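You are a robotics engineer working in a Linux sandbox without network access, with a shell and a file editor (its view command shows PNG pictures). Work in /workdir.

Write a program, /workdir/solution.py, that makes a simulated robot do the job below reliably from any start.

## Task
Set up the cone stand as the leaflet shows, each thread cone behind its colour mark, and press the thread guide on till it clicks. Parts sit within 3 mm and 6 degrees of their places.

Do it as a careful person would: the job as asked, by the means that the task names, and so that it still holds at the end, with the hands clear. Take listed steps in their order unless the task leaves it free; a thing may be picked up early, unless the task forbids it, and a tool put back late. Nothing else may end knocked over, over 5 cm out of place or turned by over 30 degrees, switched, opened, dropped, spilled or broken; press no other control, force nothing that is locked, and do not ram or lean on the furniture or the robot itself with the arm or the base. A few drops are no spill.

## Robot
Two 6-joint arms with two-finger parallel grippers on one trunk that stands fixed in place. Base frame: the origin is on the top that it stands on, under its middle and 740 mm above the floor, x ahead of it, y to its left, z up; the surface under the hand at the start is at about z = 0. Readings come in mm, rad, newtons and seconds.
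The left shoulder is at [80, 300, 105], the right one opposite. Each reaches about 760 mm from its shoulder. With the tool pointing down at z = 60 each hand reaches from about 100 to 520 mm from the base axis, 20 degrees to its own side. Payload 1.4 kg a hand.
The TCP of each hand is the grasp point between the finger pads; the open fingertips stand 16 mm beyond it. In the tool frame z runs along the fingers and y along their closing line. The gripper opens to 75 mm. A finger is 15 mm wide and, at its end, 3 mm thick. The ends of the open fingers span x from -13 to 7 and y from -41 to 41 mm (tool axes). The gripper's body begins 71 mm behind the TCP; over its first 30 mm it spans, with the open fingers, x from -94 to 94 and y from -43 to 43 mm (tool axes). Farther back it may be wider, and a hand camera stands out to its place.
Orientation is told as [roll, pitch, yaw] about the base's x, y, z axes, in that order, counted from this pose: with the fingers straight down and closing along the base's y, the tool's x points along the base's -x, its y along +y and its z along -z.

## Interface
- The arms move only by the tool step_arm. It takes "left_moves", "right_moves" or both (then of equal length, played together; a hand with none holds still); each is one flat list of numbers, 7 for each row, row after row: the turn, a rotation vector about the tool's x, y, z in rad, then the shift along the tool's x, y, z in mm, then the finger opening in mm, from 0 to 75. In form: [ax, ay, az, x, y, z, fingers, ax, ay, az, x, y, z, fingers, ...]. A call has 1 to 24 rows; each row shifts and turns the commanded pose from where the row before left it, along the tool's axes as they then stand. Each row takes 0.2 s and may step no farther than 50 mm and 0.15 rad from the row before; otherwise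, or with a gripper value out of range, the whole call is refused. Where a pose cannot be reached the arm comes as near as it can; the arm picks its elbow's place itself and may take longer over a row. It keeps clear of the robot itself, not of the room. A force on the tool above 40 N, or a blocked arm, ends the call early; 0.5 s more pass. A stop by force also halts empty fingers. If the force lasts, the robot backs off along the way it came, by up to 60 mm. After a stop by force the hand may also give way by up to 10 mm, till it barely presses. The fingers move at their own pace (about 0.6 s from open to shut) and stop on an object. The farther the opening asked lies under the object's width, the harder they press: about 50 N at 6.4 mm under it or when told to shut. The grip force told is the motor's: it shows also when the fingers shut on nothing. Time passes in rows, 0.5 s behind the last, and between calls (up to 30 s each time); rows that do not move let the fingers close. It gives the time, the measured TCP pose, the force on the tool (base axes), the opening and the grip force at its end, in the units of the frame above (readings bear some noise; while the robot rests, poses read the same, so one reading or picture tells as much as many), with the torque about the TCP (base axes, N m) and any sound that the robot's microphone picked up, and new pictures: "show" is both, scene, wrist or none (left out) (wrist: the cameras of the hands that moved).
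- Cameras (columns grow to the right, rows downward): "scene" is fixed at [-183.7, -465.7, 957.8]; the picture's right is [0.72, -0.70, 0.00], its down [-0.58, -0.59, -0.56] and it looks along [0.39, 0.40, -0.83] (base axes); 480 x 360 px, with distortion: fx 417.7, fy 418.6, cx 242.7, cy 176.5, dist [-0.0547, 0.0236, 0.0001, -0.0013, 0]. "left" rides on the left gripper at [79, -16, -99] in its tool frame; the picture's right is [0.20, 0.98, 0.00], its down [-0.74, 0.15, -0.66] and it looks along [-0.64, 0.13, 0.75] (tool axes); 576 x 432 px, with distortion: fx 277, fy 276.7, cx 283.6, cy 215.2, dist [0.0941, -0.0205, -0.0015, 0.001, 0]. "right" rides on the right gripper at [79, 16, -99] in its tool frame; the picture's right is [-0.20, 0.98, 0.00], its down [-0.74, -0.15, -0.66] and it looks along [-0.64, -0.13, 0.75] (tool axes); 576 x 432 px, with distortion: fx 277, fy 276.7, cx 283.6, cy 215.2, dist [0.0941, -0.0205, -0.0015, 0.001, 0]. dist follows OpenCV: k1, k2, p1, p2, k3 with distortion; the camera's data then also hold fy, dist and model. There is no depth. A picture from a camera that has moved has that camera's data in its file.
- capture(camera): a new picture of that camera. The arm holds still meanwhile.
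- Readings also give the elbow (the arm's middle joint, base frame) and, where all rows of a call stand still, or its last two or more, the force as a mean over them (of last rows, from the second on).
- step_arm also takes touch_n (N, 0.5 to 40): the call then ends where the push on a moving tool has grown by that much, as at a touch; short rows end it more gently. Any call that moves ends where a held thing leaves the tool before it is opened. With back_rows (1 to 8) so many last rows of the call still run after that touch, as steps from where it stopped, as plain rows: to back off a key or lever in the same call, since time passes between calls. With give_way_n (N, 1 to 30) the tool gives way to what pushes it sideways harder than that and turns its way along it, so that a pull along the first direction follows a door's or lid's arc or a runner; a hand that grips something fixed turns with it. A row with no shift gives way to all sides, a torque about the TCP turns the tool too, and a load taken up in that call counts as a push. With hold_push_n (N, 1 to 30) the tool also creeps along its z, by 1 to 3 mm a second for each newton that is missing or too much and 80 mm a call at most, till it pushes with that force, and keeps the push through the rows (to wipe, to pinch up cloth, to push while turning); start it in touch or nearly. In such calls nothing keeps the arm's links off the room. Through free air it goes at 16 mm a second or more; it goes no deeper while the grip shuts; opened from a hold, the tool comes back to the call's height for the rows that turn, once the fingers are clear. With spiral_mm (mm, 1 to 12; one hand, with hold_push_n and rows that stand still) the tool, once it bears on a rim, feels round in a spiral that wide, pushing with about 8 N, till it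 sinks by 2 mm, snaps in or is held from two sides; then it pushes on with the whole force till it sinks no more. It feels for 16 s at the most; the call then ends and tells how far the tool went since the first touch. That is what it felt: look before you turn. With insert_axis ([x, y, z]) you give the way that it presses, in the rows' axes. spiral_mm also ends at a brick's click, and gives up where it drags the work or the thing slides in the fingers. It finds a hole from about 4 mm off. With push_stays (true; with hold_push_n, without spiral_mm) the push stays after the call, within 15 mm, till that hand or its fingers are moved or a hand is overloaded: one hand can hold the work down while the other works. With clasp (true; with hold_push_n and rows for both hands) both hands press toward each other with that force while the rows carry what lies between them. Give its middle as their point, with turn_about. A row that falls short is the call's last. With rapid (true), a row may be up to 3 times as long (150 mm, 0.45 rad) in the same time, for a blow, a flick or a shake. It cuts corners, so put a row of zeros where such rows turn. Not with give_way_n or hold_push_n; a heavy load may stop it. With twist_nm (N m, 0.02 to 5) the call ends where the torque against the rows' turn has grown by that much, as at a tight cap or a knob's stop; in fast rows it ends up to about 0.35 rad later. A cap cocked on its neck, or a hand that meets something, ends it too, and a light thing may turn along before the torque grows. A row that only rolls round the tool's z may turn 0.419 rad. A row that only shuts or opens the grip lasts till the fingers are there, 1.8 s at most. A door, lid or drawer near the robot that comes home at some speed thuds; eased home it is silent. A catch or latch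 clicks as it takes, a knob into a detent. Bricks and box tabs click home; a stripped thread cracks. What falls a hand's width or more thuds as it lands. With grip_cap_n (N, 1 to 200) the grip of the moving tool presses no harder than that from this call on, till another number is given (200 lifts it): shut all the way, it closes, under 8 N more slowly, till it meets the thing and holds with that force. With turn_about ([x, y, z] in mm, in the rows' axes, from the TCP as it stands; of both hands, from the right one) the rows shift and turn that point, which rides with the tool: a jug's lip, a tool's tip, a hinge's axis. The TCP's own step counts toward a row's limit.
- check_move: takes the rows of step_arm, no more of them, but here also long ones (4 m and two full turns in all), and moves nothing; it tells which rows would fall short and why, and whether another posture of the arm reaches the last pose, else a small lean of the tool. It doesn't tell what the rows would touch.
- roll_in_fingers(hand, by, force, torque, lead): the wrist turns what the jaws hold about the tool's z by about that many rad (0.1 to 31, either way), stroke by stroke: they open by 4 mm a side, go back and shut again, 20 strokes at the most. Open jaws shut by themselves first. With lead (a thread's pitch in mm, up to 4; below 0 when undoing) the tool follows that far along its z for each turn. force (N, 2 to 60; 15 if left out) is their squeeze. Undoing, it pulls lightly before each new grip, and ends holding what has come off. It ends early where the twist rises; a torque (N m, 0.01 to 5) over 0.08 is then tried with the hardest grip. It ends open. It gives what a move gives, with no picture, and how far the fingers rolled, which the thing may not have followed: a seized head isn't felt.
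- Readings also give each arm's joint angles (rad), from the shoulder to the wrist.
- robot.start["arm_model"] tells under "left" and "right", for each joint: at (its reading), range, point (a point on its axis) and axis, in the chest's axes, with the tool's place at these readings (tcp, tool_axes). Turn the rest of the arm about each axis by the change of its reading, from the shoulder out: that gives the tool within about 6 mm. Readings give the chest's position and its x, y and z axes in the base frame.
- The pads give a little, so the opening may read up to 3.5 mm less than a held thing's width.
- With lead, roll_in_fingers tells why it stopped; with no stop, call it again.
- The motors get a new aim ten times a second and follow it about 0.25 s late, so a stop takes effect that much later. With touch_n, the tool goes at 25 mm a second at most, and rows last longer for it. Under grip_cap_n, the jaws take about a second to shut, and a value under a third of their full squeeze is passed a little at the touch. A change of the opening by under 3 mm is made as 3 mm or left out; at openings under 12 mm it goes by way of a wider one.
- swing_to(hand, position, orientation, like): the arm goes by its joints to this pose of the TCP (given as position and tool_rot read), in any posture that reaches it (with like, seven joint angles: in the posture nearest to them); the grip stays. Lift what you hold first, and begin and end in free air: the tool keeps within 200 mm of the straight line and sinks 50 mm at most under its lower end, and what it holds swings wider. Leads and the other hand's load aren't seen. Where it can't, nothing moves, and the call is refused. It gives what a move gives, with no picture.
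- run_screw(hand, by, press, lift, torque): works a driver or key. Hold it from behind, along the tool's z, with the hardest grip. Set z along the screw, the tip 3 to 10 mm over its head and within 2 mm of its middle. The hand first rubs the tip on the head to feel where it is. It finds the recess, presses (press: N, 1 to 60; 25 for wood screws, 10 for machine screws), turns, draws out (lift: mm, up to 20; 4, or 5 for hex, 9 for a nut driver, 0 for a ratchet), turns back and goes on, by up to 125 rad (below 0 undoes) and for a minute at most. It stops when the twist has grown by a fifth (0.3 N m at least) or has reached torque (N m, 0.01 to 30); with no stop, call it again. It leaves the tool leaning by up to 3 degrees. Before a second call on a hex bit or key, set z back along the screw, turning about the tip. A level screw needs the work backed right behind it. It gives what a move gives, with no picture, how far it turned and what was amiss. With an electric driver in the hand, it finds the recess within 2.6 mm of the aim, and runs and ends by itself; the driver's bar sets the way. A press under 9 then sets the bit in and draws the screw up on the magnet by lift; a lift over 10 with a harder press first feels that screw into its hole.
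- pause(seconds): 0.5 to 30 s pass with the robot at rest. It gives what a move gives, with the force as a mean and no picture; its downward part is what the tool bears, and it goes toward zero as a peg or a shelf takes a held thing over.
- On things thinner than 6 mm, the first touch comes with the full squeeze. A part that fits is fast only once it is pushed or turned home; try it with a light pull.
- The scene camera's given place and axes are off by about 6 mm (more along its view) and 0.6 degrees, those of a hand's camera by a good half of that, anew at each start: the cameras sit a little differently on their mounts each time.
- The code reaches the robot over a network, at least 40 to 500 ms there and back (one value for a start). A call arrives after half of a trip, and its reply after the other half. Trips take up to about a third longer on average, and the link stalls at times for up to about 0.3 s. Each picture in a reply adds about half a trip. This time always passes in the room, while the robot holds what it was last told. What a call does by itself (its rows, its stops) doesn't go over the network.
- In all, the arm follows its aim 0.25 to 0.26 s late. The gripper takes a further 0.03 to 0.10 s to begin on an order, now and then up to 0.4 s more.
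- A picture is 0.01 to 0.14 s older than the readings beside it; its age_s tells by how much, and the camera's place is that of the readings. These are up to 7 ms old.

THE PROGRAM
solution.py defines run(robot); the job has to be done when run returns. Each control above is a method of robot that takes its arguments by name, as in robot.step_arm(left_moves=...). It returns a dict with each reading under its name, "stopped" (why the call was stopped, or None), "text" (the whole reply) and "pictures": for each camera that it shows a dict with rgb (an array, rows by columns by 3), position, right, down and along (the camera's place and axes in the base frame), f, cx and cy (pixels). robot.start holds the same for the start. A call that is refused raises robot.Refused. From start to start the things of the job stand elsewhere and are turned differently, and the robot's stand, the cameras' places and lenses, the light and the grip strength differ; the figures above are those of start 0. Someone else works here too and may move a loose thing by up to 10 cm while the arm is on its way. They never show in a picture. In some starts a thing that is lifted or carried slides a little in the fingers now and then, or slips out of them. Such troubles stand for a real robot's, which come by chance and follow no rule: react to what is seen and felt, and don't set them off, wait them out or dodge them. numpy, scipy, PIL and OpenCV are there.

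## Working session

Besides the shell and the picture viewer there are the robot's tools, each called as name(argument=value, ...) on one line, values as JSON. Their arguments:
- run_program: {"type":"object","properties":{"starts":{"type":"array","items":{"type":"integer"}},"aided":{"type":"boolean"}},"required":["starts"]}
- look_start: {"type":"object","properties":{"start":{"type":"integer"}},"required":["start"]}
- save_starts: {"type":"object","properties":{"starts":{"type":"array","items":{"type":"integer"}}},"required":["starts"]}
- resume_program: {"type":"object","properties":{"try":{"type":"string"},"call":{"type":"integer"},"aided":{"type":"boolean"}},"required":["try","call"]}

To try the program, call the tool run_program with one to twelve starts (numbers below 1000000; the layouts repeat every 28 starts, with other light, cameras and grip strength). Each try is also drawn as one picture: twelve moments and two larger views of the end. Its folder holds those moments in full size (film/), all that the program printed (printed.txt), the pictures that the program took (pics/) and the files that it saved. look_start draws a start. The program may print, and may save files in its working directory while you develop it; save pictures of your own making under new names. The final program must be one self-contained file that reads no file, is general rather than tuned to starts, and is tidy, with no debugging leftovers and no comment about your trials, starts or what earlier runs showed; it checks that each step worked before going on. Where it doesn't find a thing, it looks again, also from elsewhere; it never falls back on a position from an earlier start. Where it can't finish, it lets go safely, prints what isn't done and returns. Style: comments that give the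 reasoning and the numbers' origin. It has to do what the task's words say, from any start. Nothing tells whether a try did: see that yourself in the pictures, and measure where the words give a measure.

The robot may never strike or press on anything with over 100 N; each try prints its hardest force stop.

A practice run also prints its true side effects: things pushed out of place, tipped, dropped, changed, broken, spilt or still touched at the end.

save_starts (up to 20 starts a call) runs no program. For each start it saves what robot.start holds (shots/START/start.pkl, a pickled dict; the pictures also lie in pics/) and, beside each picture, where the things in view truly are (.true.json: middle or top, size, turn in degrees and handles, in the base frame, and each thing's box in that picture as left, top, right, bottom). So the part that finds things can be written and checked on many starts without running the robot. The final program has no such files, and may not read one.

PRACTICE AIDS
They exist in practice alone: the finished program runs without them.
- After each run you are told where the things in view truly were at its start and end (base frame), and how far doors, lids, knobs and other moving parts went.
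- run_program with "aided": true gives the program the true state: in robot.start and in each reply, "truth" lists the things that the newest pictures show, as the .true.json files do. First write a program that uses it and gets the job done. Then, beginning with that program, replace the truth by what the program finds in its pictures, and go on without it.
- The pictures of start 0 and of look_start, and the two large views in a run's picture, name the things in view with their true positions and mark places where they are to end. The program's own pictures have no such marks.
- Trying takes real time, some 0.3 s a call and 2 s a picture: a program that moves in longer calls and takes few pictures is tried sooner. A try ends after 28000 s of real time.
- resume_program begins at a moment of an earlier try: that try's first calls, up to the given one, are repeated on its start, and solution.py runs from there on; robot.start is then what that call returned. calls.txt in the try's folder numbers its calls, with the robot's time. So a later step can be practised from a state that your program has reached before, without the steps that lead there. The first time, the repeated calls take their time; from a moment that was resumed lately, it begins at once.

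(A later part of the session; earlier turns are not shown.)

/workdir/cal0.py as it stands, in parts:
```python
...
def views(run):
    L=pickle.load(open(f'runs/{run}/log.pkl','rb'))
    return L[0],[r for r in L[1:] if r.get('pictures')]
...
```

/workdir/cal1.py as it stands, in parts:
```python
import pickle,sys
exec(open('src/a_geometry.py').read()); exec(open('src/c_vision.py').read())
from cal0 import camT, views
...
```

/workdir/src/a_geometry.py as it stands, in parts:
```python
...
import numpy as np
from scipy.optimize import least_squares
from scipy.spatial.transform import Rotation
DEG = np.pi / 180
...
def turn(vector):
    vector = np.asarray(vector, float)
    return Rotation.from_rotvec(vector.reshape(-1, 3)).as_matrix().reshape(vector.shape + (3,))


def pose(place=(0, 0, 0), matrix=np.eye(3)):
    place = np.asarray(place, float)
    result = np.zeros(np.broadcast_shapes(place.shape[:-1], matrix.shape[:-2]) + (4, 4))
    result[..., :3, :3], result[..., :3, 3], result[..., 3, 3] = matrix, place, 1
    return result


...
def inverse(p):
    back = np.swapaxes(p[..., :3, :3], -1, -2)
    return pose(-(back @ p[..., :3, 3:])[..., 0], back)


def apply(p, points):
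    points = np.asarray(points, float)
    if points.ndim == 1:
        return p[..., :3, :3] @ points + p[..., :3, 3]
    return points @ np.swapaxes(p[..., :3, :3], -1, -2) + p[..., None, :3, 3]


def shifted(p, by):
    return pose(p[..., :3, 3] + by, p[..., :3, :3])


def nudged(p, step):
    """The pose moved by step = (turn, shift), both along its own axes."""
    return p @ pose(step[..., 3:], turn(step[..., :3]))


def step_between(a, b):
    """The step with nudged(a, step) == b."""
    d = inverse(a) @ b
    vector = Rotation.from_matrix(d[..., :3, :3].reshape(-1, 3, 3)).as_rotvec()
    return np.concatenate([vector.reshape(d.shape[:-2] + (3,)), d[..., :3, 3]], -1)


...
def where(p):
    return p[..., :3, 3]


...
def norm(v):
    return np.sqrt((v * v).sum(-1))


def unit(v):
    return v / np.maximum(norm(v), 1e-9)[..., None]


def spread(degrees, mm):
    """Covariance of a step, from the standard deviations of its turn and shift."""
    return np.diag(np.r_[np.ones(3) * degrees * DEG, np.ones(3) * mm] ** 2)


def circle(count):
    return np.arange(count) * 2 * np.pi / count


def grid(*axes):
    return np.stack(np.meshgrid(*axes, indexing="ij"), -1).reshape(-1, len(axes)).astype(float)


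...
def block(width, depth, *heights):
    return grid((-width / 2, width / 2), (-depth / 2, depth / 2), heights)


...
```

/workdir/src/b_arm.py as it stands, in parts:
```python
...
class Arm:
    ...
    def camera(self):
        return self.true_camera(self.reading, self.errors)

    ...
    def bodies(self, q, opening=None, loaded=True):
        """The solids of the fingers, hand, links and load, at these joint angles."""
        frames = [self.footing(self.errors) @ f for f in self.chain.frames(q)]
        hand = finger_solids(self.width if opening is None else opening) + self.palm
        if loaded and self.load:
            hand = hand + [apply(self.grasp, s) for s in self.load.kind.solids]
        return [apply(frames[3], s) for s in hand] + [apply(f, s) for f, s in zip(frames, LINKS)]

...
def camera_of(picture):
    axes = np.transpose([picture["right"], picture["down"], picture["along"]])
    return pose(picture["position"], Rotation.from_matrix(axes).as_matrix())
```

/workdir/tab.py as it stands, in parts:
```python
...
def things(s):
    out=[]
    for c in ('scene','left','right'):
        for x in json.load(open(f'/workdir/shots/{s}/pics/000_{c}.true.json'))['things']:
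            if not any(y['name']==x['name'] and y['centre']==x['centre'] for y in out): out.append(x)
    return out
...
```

```bash
cd /workdir; python3 - <<'E'
s=open('src/a_geometry.py').read()
s=s.replace('''def circle(count):''','''def carried(offset):
    """Turns a step of a pose p into the same motion as a step of p @ offset."""
    back = offset[:3, :3].T
    return np.block([[back, np.zeros((3, 3))], [back @ np.cross(np.eye(3), offset[:3, 3]).T, back]])


def circle(count):''')
open('src/a_geometry.py','w').write(s)
E
cat > src/c_vision.py <<'E'


# ---------------------------------------------------------------- pictures and outline fitting

FAINTEST = 0.02            # contrast of the faintest edge that counts; grain and wood figure stay under it
EITHER = (0, 0, 0)         # the tone of bare metal, which may be lighter or darker than what is behind it


def ahead_of_lens(c, near=8.0):
    """A convex solid in camera coordinates, cut off just in front of the lens."""
    front = c[:, 2] > near
    if front.all() or not front.any():
        return c[front]
    a, b = c[front][:, None], c[~front][None]
    cut = a + (b - a) * ((a[..., 2] - near) / (a[..., 2] - b[..., 2] + 1e-9))[..., None]
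    return np.vstack([c[front], cut.reshape(-1, 3)])


def silhouette(c, step):
    """Points on the outline of a convex solid, `step` rad apart, and the outline's direction there."""
    c = ahead_of_lens(c)
    if len(c) < 3:
        return np.zeros((0, 3)), np.zeros((0, 3))
    hull = cv2.convexHull((1000 * c[:, :2] / c[:, 2:]).astype(np.float32), returnPoints=False).ravel()
    a, b = c[hull], c[np.roll(hull, -1)]
    ends = np.r_[0, np.cumsum(norm(unit(a) - unit(b)) + 1e-9)]
    count = max(10, int(ends[-1] / step))
    at = (np.arange(count) + 0.5) * ends[-1] / count
    k = np.searchsorted(ends, at) - 1
    t = (at - ends[k]) / (ends[k + 1] - ends[k])
    t = t * norm(a)[k] / (t * norm(a)[k] + (1 - t) * norm(b)[k])
    return a[k] + (b - a)[k] * t[:, None], unit(b - a)[k]


class View:
    """A picture, the camera pose believed for it, and the part of it that the robot itself does not cover."""

    def __init__(self, picture, camera):
        self.camera = camera
        self.rgb = cv2.GaussianBlur(np.asarray(picture["rgb"], np.float32), (0, 0), 0.6)
        self.size = np.array(self.rgb.shape[1::-1])
        self.focal = np.array([picture["f"], picture.get("fy", picture["f"])], float)
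        self.centre = np.array([picture["cx"], picture["cy"]], float)
        self.dist = np.array(picture.get("dist", np.zeros(5)), float)
        self.free = np.zeros(self.rgb.shape[:2], np.uint8)
        self.free[4:-4, 4:-4] = 1

    def pixels(self, c):
        n = c[..., :2] / np.maximum(c[..., 2:], 1.0)
        x, y = n[..., 0], n[..., 1]
        k1, k2, p1, p2, k3 = self.dist
        r = np.minimum(x * x + y * y, 2.0)     # the polynomial holds only as far as the picture's corners
        radial = 1 + r * (k1 + r * (k2 + r * k3))
        bent = np.stack([x * radial + 2 * p1 * x * y + p2 * (r + 2 * x * x),
                         y * radial + 2 * p2 * x * y + p1 * (r + 2 * y * y)], -1)
        return bent * self.focal + self.centre

    def local(self, points):
        return apply(inverse(self.camera), points)

    def lookup(self, image, c):
        """An image's values at points in camera coordinates; those at its corner for points behind the lens."""
        p = (np.clip(self.pixels(c), 0, self.size - 1) * (c[..., 2:] > 9)).round().astype(int)
        return image[p[..., 1], p[..., 0]]

    def colours(self, pixels):
        p = pixels.astype(np.float32)
        return cv2.remap(self.rgb, p[..., 0], p[..., 1], cv2.INTER_LINEAR, borderMode=cv2.BORDER_REPLICATE)

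    def blot(self, image, solids, margin):
        """Clears the image where these solids show, and `margin` pixels round them."""
        for solid in solids:
            rim = silhouette(self.local(solid), 0.03)[0]
            if len(rim):
                polygon = np.clip(self.pixels(rim), -3000, 3000).round().astype(np.int32)
                cv2.fillPoly(image, [polygon], 0)
                cv2.polylines(image, [polygon], True, 0, 2 * margin)
        return image


class Outline:
    """The outline of a convex solid or face. `tone` weighs R, G, B so that the inside is the higher."""

    def __init__(self, points, tone, weight=1.0, keep=None, facing=None):
        self.points, self.tone, self.weight = points, np.array(tone, float), weight
        self.keep = keep          # picks, from points and the eye in the thing's axes, those on real edges
        self.facing = facing      # a face shows only from the side of this normal


def hidden(points, eye, screens):
    """Which points are behind a screen, or before one that looks the same. A screen is (faces, pose, alike)."""
    result = np.zeros(len(points), bool)
    for faces, place, alike in screens:
        normals = faces[:, :3] @ place[:3, :3].T
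        outside = normals @ (eye - where(place)) + faces[:, 3]
        rate = (points - eye) @ normals.T
        t = -outside / np.where(np.abs(rate) < 1e-9, 1e-9, rate)
        leave = np.minimum(np.where(rate >= 0, t, np.inf).min(1), np.inf if alike else 1 - 4 / norm(points - eye))
        result |= np.where(rate < 0, t, 0).max(1) < leave
    return result


class Edges:
    """Points on a thing's outlines, as one view should show them."""

    def __init__(self, view, outlines, place, screens=()):
        to_camera = inverse(view.camera) @ place
        back = inverse(to_camera)
        eye, rows = where(back), [np.zeros((0, 10))]
        for line in outlines:
            if line.facing is None or unit(eye - line.points.mean(0)) @ line.facing > 0.15:
                c, along = silhouette(apply(to_camera, line.points), 5 / view.focal[0])
                keep = line.keep(apply(back, c), eye) if line.keep and len(c) else np.ones(len(c), bool)
                rows.append(np.c_[c, along, np.tile([*line.tone, line.weight], (len(c), 1))][keep])
        rows = np.vstack(rows)
        rows = rows[view.lookup(view.free, rows[:, :3]) > 0]
        rows = rows[~hidden(apply(view.camera, rows[:, :3]), where(view.camera), screens)]
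        c = rows[:, :3]
        self.view, self.tone, self.weight, self.pixels = view, rows[:, 6:9], rows[:, 9], view.pixels(c)
        self.tangent = unit(view.pixels(c + 0.1 * rows[:, 3:6]) - self.pixels)
        self.outward = self.tangent[:, ::-1] * (1, -1)
        per_mm = np.stack([((view.pixels(c + 0.05 * axis) - self.pixels) * self.outward).sum(1) / 0.05
                           for axis in to_camera[:3, :3].T], 1)
        self.slopes = np.c_[np.cross(apply(back, c), per_mm), per_mm]    # outward pixels per unit of a step

    def measure(self, reach):
        """How far out each edge truly lies (pixels), and whether one was found within reach."""
        if not len(self.pixels):
            return np.zeros(0), np.zeros(0, bool)
        s = np.arange(-reach - 2, reach + 3.0)
        across = self.pixels[:, None] + s[None, :, None] * self.outward[:, None]
        colours = sum(self.view.colours(across + k * self.tangent[:, None]) for k in (-1.2, 0, 1.2)) / 3
        change, level = colours[:, :-2] - colours[:, 2:], colours[:, :-2] + colours[:, 2:] + 30
        signed = self.tone.any(1)[:, None]
        fall = np.where(signed, np.einsum("nsc,nc->ns", change, self.tone), np.abs(change).sum(2))
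        contrast = (fall / np.einsum("nsc,nc->ns", level, np.where(signed, np.abs(self.tone), 1)))[:, 1:-1]
        peak = (fall[:, 1:-1] >= fall[:, :-2]) & (fall[:, 1:-1] > fall[:, 2:]) & (contrast > FAINTEST)
        merit = peak * np.sqrt(np.clip(contrast, 0, 0.2)) * np.exp(-0.5 * (s[2:-2] / reach) ** 2)
        k, n = merit.argmax(1) + 1, np.arange(len(fall))
        before, at, after = fall[n, k - 1], fall[n, k], fall[n, k + 1]
        fraction = 0.5 * (before - after) / np.minimum(before - 2 * at + after, -1e-6)
        return s[k + 1] + np.clip(fraction, -0.5, 0.5), merit.max(1) > 0


class Thing:
    """A kind of thing at a pose that is known to within the covariance `doubt`."""

    def __init__(self, kind, place, doubt=None):
        self.kind, self.place, self.doubt = kind, place, doubt
        self.seated = False
        self.support, self.count = 0.0, 0     # share and number of its outline points that a fit found in place

    def solids(self):
        return [apply(self.place, s) for s in self.kind.solids]


VIEW_DOUBT = spread(0.3, 2.0)      # how far two calibrated views may disagree about a thing


def fit(views, things, others=(), reaches=(9, 6, 3, 2), starts=None):
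    """Refines some things' poses on their edges and returns them as new things, in the first view's frame.

    Each further view may be a little off as a whole. What it then tells is how the things lie to each other.
    """
    count, pivot = len(things), things[0].place
    guesses = [t.place for t in things] + [pivot] * len(views[1:])
    doubts = [t.doubt for t in things] + [VIEW_DOUBT] * len(views[1:])
    prior, poses = np.linalg.inv(block_diag(*doubts)), np.array(guesses)
    if starts is not None:
        poses[:count] = starts
    for reach in reaches:
        slopes, columns = [], []
        for v, view in enumerate(views):
            shift = poses[count + v - 1] @ inverse(pivot) if v else np.eye(4)
            scene = [(t.kind, shift @ p) for t, p in [*zip(things, poses), *((t, t.place) for t in others)]]
            for k, (kind, place) in enumerate(scene[:count]):
                edges = Edges(view, kind.outlines, place, kind.screens(view, place, scene[:k] + scene[k + 1:]))
                slope = np.zeros((len(edges.weight), len(poses), 6))
                slope[:, k] = edges.slopes
                if v:
                    slope[:, count + v - 1] = edges.slopes @ carried(inverse(pivot) @ poses[k])
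                slopes.append(slope.reshape(-1, 6 * len(poses)))
                columns.append((*edges.measure(reach), edges.weight, np.full(len(slope), k)))
        slope, (offset, seen, weight, owner) = np.vstack(slopes), map(np.concatenate, zip(*columns))
        step, drift = np.zeros(6 * len(poses)), step_between(np.array(guesses), poses).ravel()
        for scale in reach * np.array([1.0, 0.5, 0.3, 0.22, 0.22]):
            trust = seen * weight / (1 + ((offset - slope @ step) / scale) ** 2) ** 2
            trust = trust / (0.5 + 0.15 * reach) ** 2     # neighbouring points err together
            information = (slope.T * trust) @ slope + prior
            step = np.linalg.solve(information, (slope.T * trust) @ offset - prior @ drift)
        poses = nudged(poses, step.reshape(-1, 6))
    met, doubt = seen & (np.abs(offset - slope @ step) < 0.9), np.linalg.inv(information)
    results = [Thing(t.kind, poses[k], doubt[6 * k:6 * k + 6, 6 * k:6 * k + 6]) for k, t in enumerate(things)]
    for k, result in enumerate(results):
        result.count = int((met & (owner == k)).sum())
        result.support = weight[met & (owner == k)].sum() / max(weight[owner == k].sum(), 1e-9)
    return results


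def sweep(views, images, kind, stances, spots, pitch):
    """Rough poses, best first, at which the images (+1 like the kind, -1 unlike, 0 unknown) show its shape."""
    scores = np.zeros((len(stances), len(spots)))
    cells = np.unique((spots / (8 * pitch)).round(), axis=0, return_inverse=True)[1].ravel()
    for cell in range(cells.max(initial=-1) + 1):      # the outline hardly changes within a cell
        near = cells == cell
        middle = spots[near].mean(0)
        for view, image in zip(views, images):
            shifts = ((spots[near] - middle) @ view.camera[:3, :3])[:, None]
            for k, to_camera in enumerate(inverse(view.camera) @ shifted(stances, middle)):
                for core in kind.cores:
                    rim, along = silhouette(apply(to_camera, core), 2.5 * pitch / norm(where(to_camera)))
                    out = 0.8 * pitch * unit(np.cross(along, rim))
                    if len(rim):
                        scores[k, near] += (view.lookup(image, rim - out + shifts)
                                            - view.lookup(image, rim + out + shifts)).mean(1)
    while scores.size and scores.max() > 0:
        k, n = np.unravel_index(scores.argmax(), scores.shape)
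        yield shifted(stances[k], spots[n])
        similar = norm(step_between(stances[k], stances)[:, :3]) < 50 * DEG
        scores[np.ix_(similar, norm(spots - spots[n]) < 3 * pitch)] = 0
E
sed -i 's/^from scipy.optimize import least_squares/from scipy.linalg import block_diag\nfrom scipy.optimize import least_squares\nfrom scipy.spatial import ConvexHull/' src/a_geometry.py
cat > /tmp/a.py <<'E'
import pickle,json,glob
for f in ('a_geometry','b_arm','c_vision'): exec(open(f'/workdir/src/{f}.py').read())
np.set_printoptions(suppress=True,precision=2,linewidth=160)
P=pose((3,4,5),turn((.1,.5,-.3)));O=pose((30,-10,20),turn((1,.2,.4)));s=np.array([1,2,3,40,50,60])*1e-4
print(step_between(P@O,nudged(P,s)@O)*1e4,carried(O)@s*1e4)
ims=[]
for s in (0,3,9,11,13,27,20,17):
  d=pickle.load(open(f'/workdir/shots/{s}/start.pkl','rb'))
  for h in('left','right'):
    v=View(d['pictures'][h],camera_of(d['pictures'][h]));L=np.log(v.rgb+8)
    pts=np.c_[grid(np.arange(100,500,10),np.arange(-500,400,10))];pts=np.c_[pts,0*pts[:,0]]
    class R: start=d
    A=Arm(R,h);v.blot(v.free,[b[0] for b in A.bodies(A.q[None])[:5]],3)
    c=v.local(pts);ok=v.lookup(v.free,c)>0;w=np.median(v.lookup(L,c[ok]),0)
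    print(s,h,np.exp(w).round(),ok.sum())
    D=cv2.GaussianBlur(L-w,(0,0),1);f=np.stack([D.mean(2),D[...,2]-D[...,0],D[...,1]-(D[...,0]+D[...,2])/2],-1)
    if len(ims)<12 and (s+(h=='left'))%2:
        im=np.hstack([v.rgb*(.6+.4*v.free[...,None])]+[cv2.applyColorMap(np.clip(128+f[...,k]*128,0,255).astype(np.uint8),cv2.COLORMAP_JET)[...,::-1] for k in range(2)]).astype(np.uint8)
        ims.append(cv2.resize(im,None,fx=.55,fy=.55,interpolation=cv2.INTER_AREA)[::-1])
cv2.imwrite('/workdir/v/a.png',np.hstack([np.vstack(ims[:4]),np.vstack(ims[4:8])])[...,::-1])
E
python3 /tmp/a.py
```

```text
[  1.8    3.26   0.38 149.67  22.85 -60.64] [  1.8    3.26   0.38 149.68  22.84 -60.62]
0 left [136. 112.  83.] 426
0 right [134. 110.  83.] 616
3 left [131. 109.  83.] 427
3 right [132. 109.  82.] 370
9 left [130. 104.  81.] 420
9 right [113.  90.  71.] 548
11 left [166. 141. 109.] 422
11 right [139. 120.  93.] 628
13 left [173. 145. 111.] 433
13 right [133. 111.  88.] 619
27 left [165. 127.  90.] 410
27 right [154. 117.  82.] 546
20 left [148. 119.  87.] 424
20 right [129. 105.  72.] 619
17 left [136. 111.  84.] 432
17 right [114.  97.  75.] 628
```

View /workdir/v/a.png

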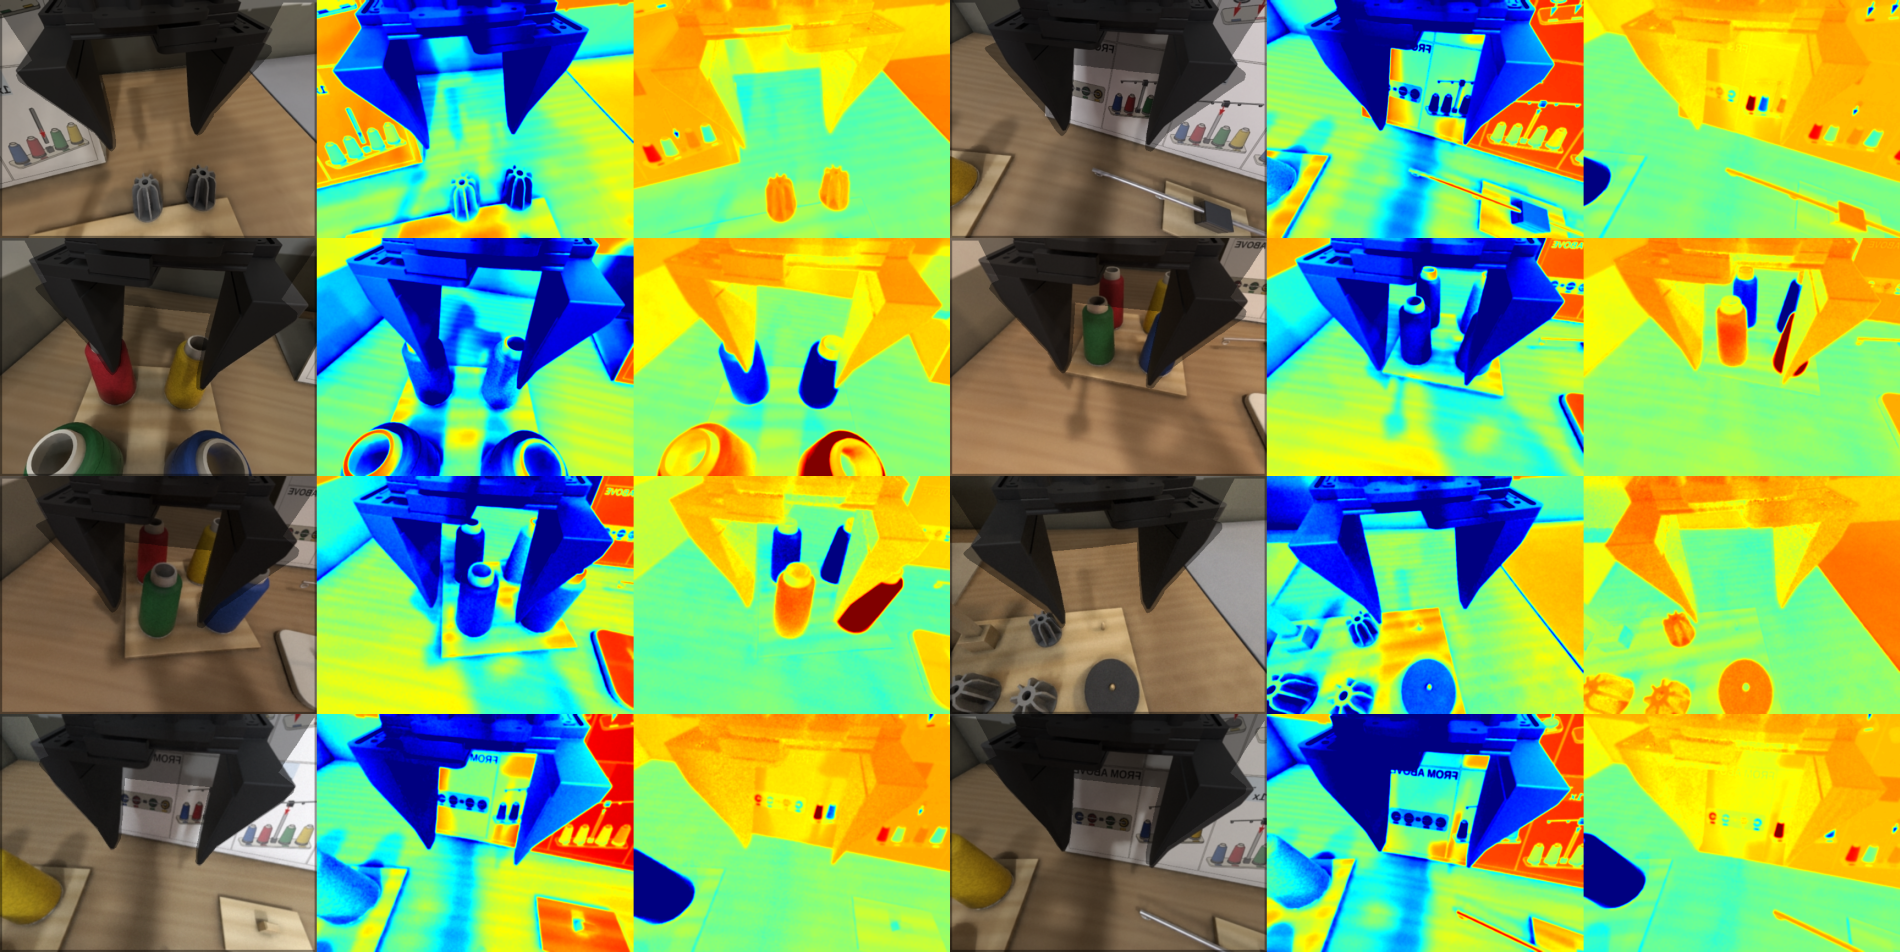

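```bash
cd /workdir; cat > /tmp/a.py <<'E'
import pickle,json,glob
for f in ('a_geometry','b_arm','c_vision'): exec(open(f'/workdir/src/{f}.py').read())
np.set_printoptions(suppress=True,precision=2,linewidth=160)
S={}
for s in list(range(32))+[56,84,85]:
  d=pickle.load(open(f'/workdir/shots/{s}/start.pkl','rb'))
  for h in('left','right'):
    v=View(d['pictures'][h],camera_of(d['pictures'][h]));L=np.log(v.rgb+8)
    class R: start=d
    A=Arm(R,h);v.blot(v.free,[b[0] for b in A.bodies(A.q[None])[:5]],8)
    M=np.array([[1/3,-1,-.5],[1/3,0,1],[1/3,1,-.5]]);F=cv2.GaussianBlur(L@M,(0,0),1)
    f=F[v.free>0];wd=f[(f[:,1]<-.3)&(f[:,1]>-.85)&(abs(f[:,2])<.15)];w=np.median(wd,0);S.setdefault('wood',[]).append(w[None]);S.setdefault('wood rel',[]).append(wd[::50]-w)
    for t in json.load(open(f'/workdir/shots/{s}/pics/000_{h}.true.json'))['things']:
        l,tp,r,b=t['box'];n=t['name']
        a=(slice(int(tp+.35*(b-tp)),int(tp+.65*(b-tp))),slice(int(l+.35*(r-l)),int(l+.65*(r-l))))
        x=F[a][v.free[a]>0]-w
        if len(x)>30: S.setdefault(n,[]).append(x[np.random.randint(len(x),size=100)])
for n,x in S.items():
    print('%-22s'%n,len(x),*np.percentile(np.vstack(x),[3,15,50,85,97],axis=0).T)
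E
python3 /tmp/a.py
```

```text
Traceback (most recent call last):
  File "/tmp/a.py", line 14, in <module>
    l,tp,r,b=t['box'];n=t['name']
             ~^^^^^^^
KeyError: 'box'
```

```bash
cd /workdir; sed -i "s/        l,tp,r,b=t\['box'\];n=t\['name'\]/        if 'box' not in t: continue\n        l,tp,r,b=t['box'];n=t['name']/" /tmp/a.py; python3 /tmp/a.py
```

```text
wood                   70 [4.46 4.56 4.7  4.83 5.01] [-0.61 -0.53 -0.49 -0.44 -0.38] [0.03 0.04 0.06 0.07 0.08]
wood rel               70 [-0.55 -0.23 -0.    0.16  0.33] [-0.11 -0.05 -0.    0.05  0.12] [-0.02 -0.01  0.    0.01  0.03]
cone holder            79 [-1.49 -1.16 -0.69 -0.19  0.18] [0.21 0.3  0.44 0.49 0.53] [-0.08 -0.07 -0.06 -0.04 -0.02]
pad and holder board   18 [-0.75 -0.03  0.17  0.32  0.38] [-0.03  0.02  0.06  0.11  0.47] [-0.06  0.    0.01  0.02  0.03]
red thread cone        22 [-1.24 -1.11 -0.87 -0.49  0.18] [-0.95 -0.88 -0.77 -0.7  -0.  ] [-0.78 -0.75 -0.65 -0.43  0.42]
felt pad               24 [-1.01 -0.67 -0.6  -0.55 -0.13] [0.06 0.4  0.47 0.48 0.5 ] [-0.08 -0.07 -0.07 -0.06  0.01]
cone stand base        17 [-0.56  0.    0.47  0.64  0.69] [-0.01  0.27  0.37  0.39  0.4 ] [-0.04 -0.03 -0.03 -0.01  0.01]
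yellow thread cone     30 [-0.69 -0.55 -0.37 -0.14 -0.02] [-1.4  -1.33 -1.24 -1.11 -0.83] [0.36 0.49 0.56 0.6  0.63]
green thread cone      12 [-1.07 -0.83 -0.55 -0.41  0.36] [0.16 0.25 0.62 0.68 0.7 ] [-0.03  0.27  0.53  0.57  0.58]
blue thread cone       17 [-0.85 -0.74 -0.58 -0.17  0.42] [0.2  0.38 1.14 1.45 1.48] [-0.18 -0.17 -0.15 -0.05 -0.02]
thread guide           27 [-0.66 -0.36  0.07  0.29  0.49] [-0.01  0.02  0.12  0.36  0.49] [-0.07 -0.06 -0.02  0.01  0.02]
thread cone board      12 [-0.78 -0.51 -0.01  0.21  0.31] [-0.17 -0.04  0.05  0.45  1.4 ] [-0.18  0.    0.01  0.03  0.53]
flat mast              7 [-0.46 -0.44 -0.3  -0.22  0.12] [0.   0.02 0.08 0.22 0.26] [-0.05 -0.04 -0.01  0.    0.01]
guide rest             10 [-0.94 -0.41  0.21  0.41  0.5 ] [-0.03  0.06  0.11  0.3   0.49] [-0.07 -0.05  0.01  0.02  0.03]
cone stand leaflet     4 [-1.17 -0.62 -0.02  0.15  0.3 ] [-0.66  0.22  0.27  0.31  0.37] [-0.48 -0.07 -0.05 -0.04  0.37]
```

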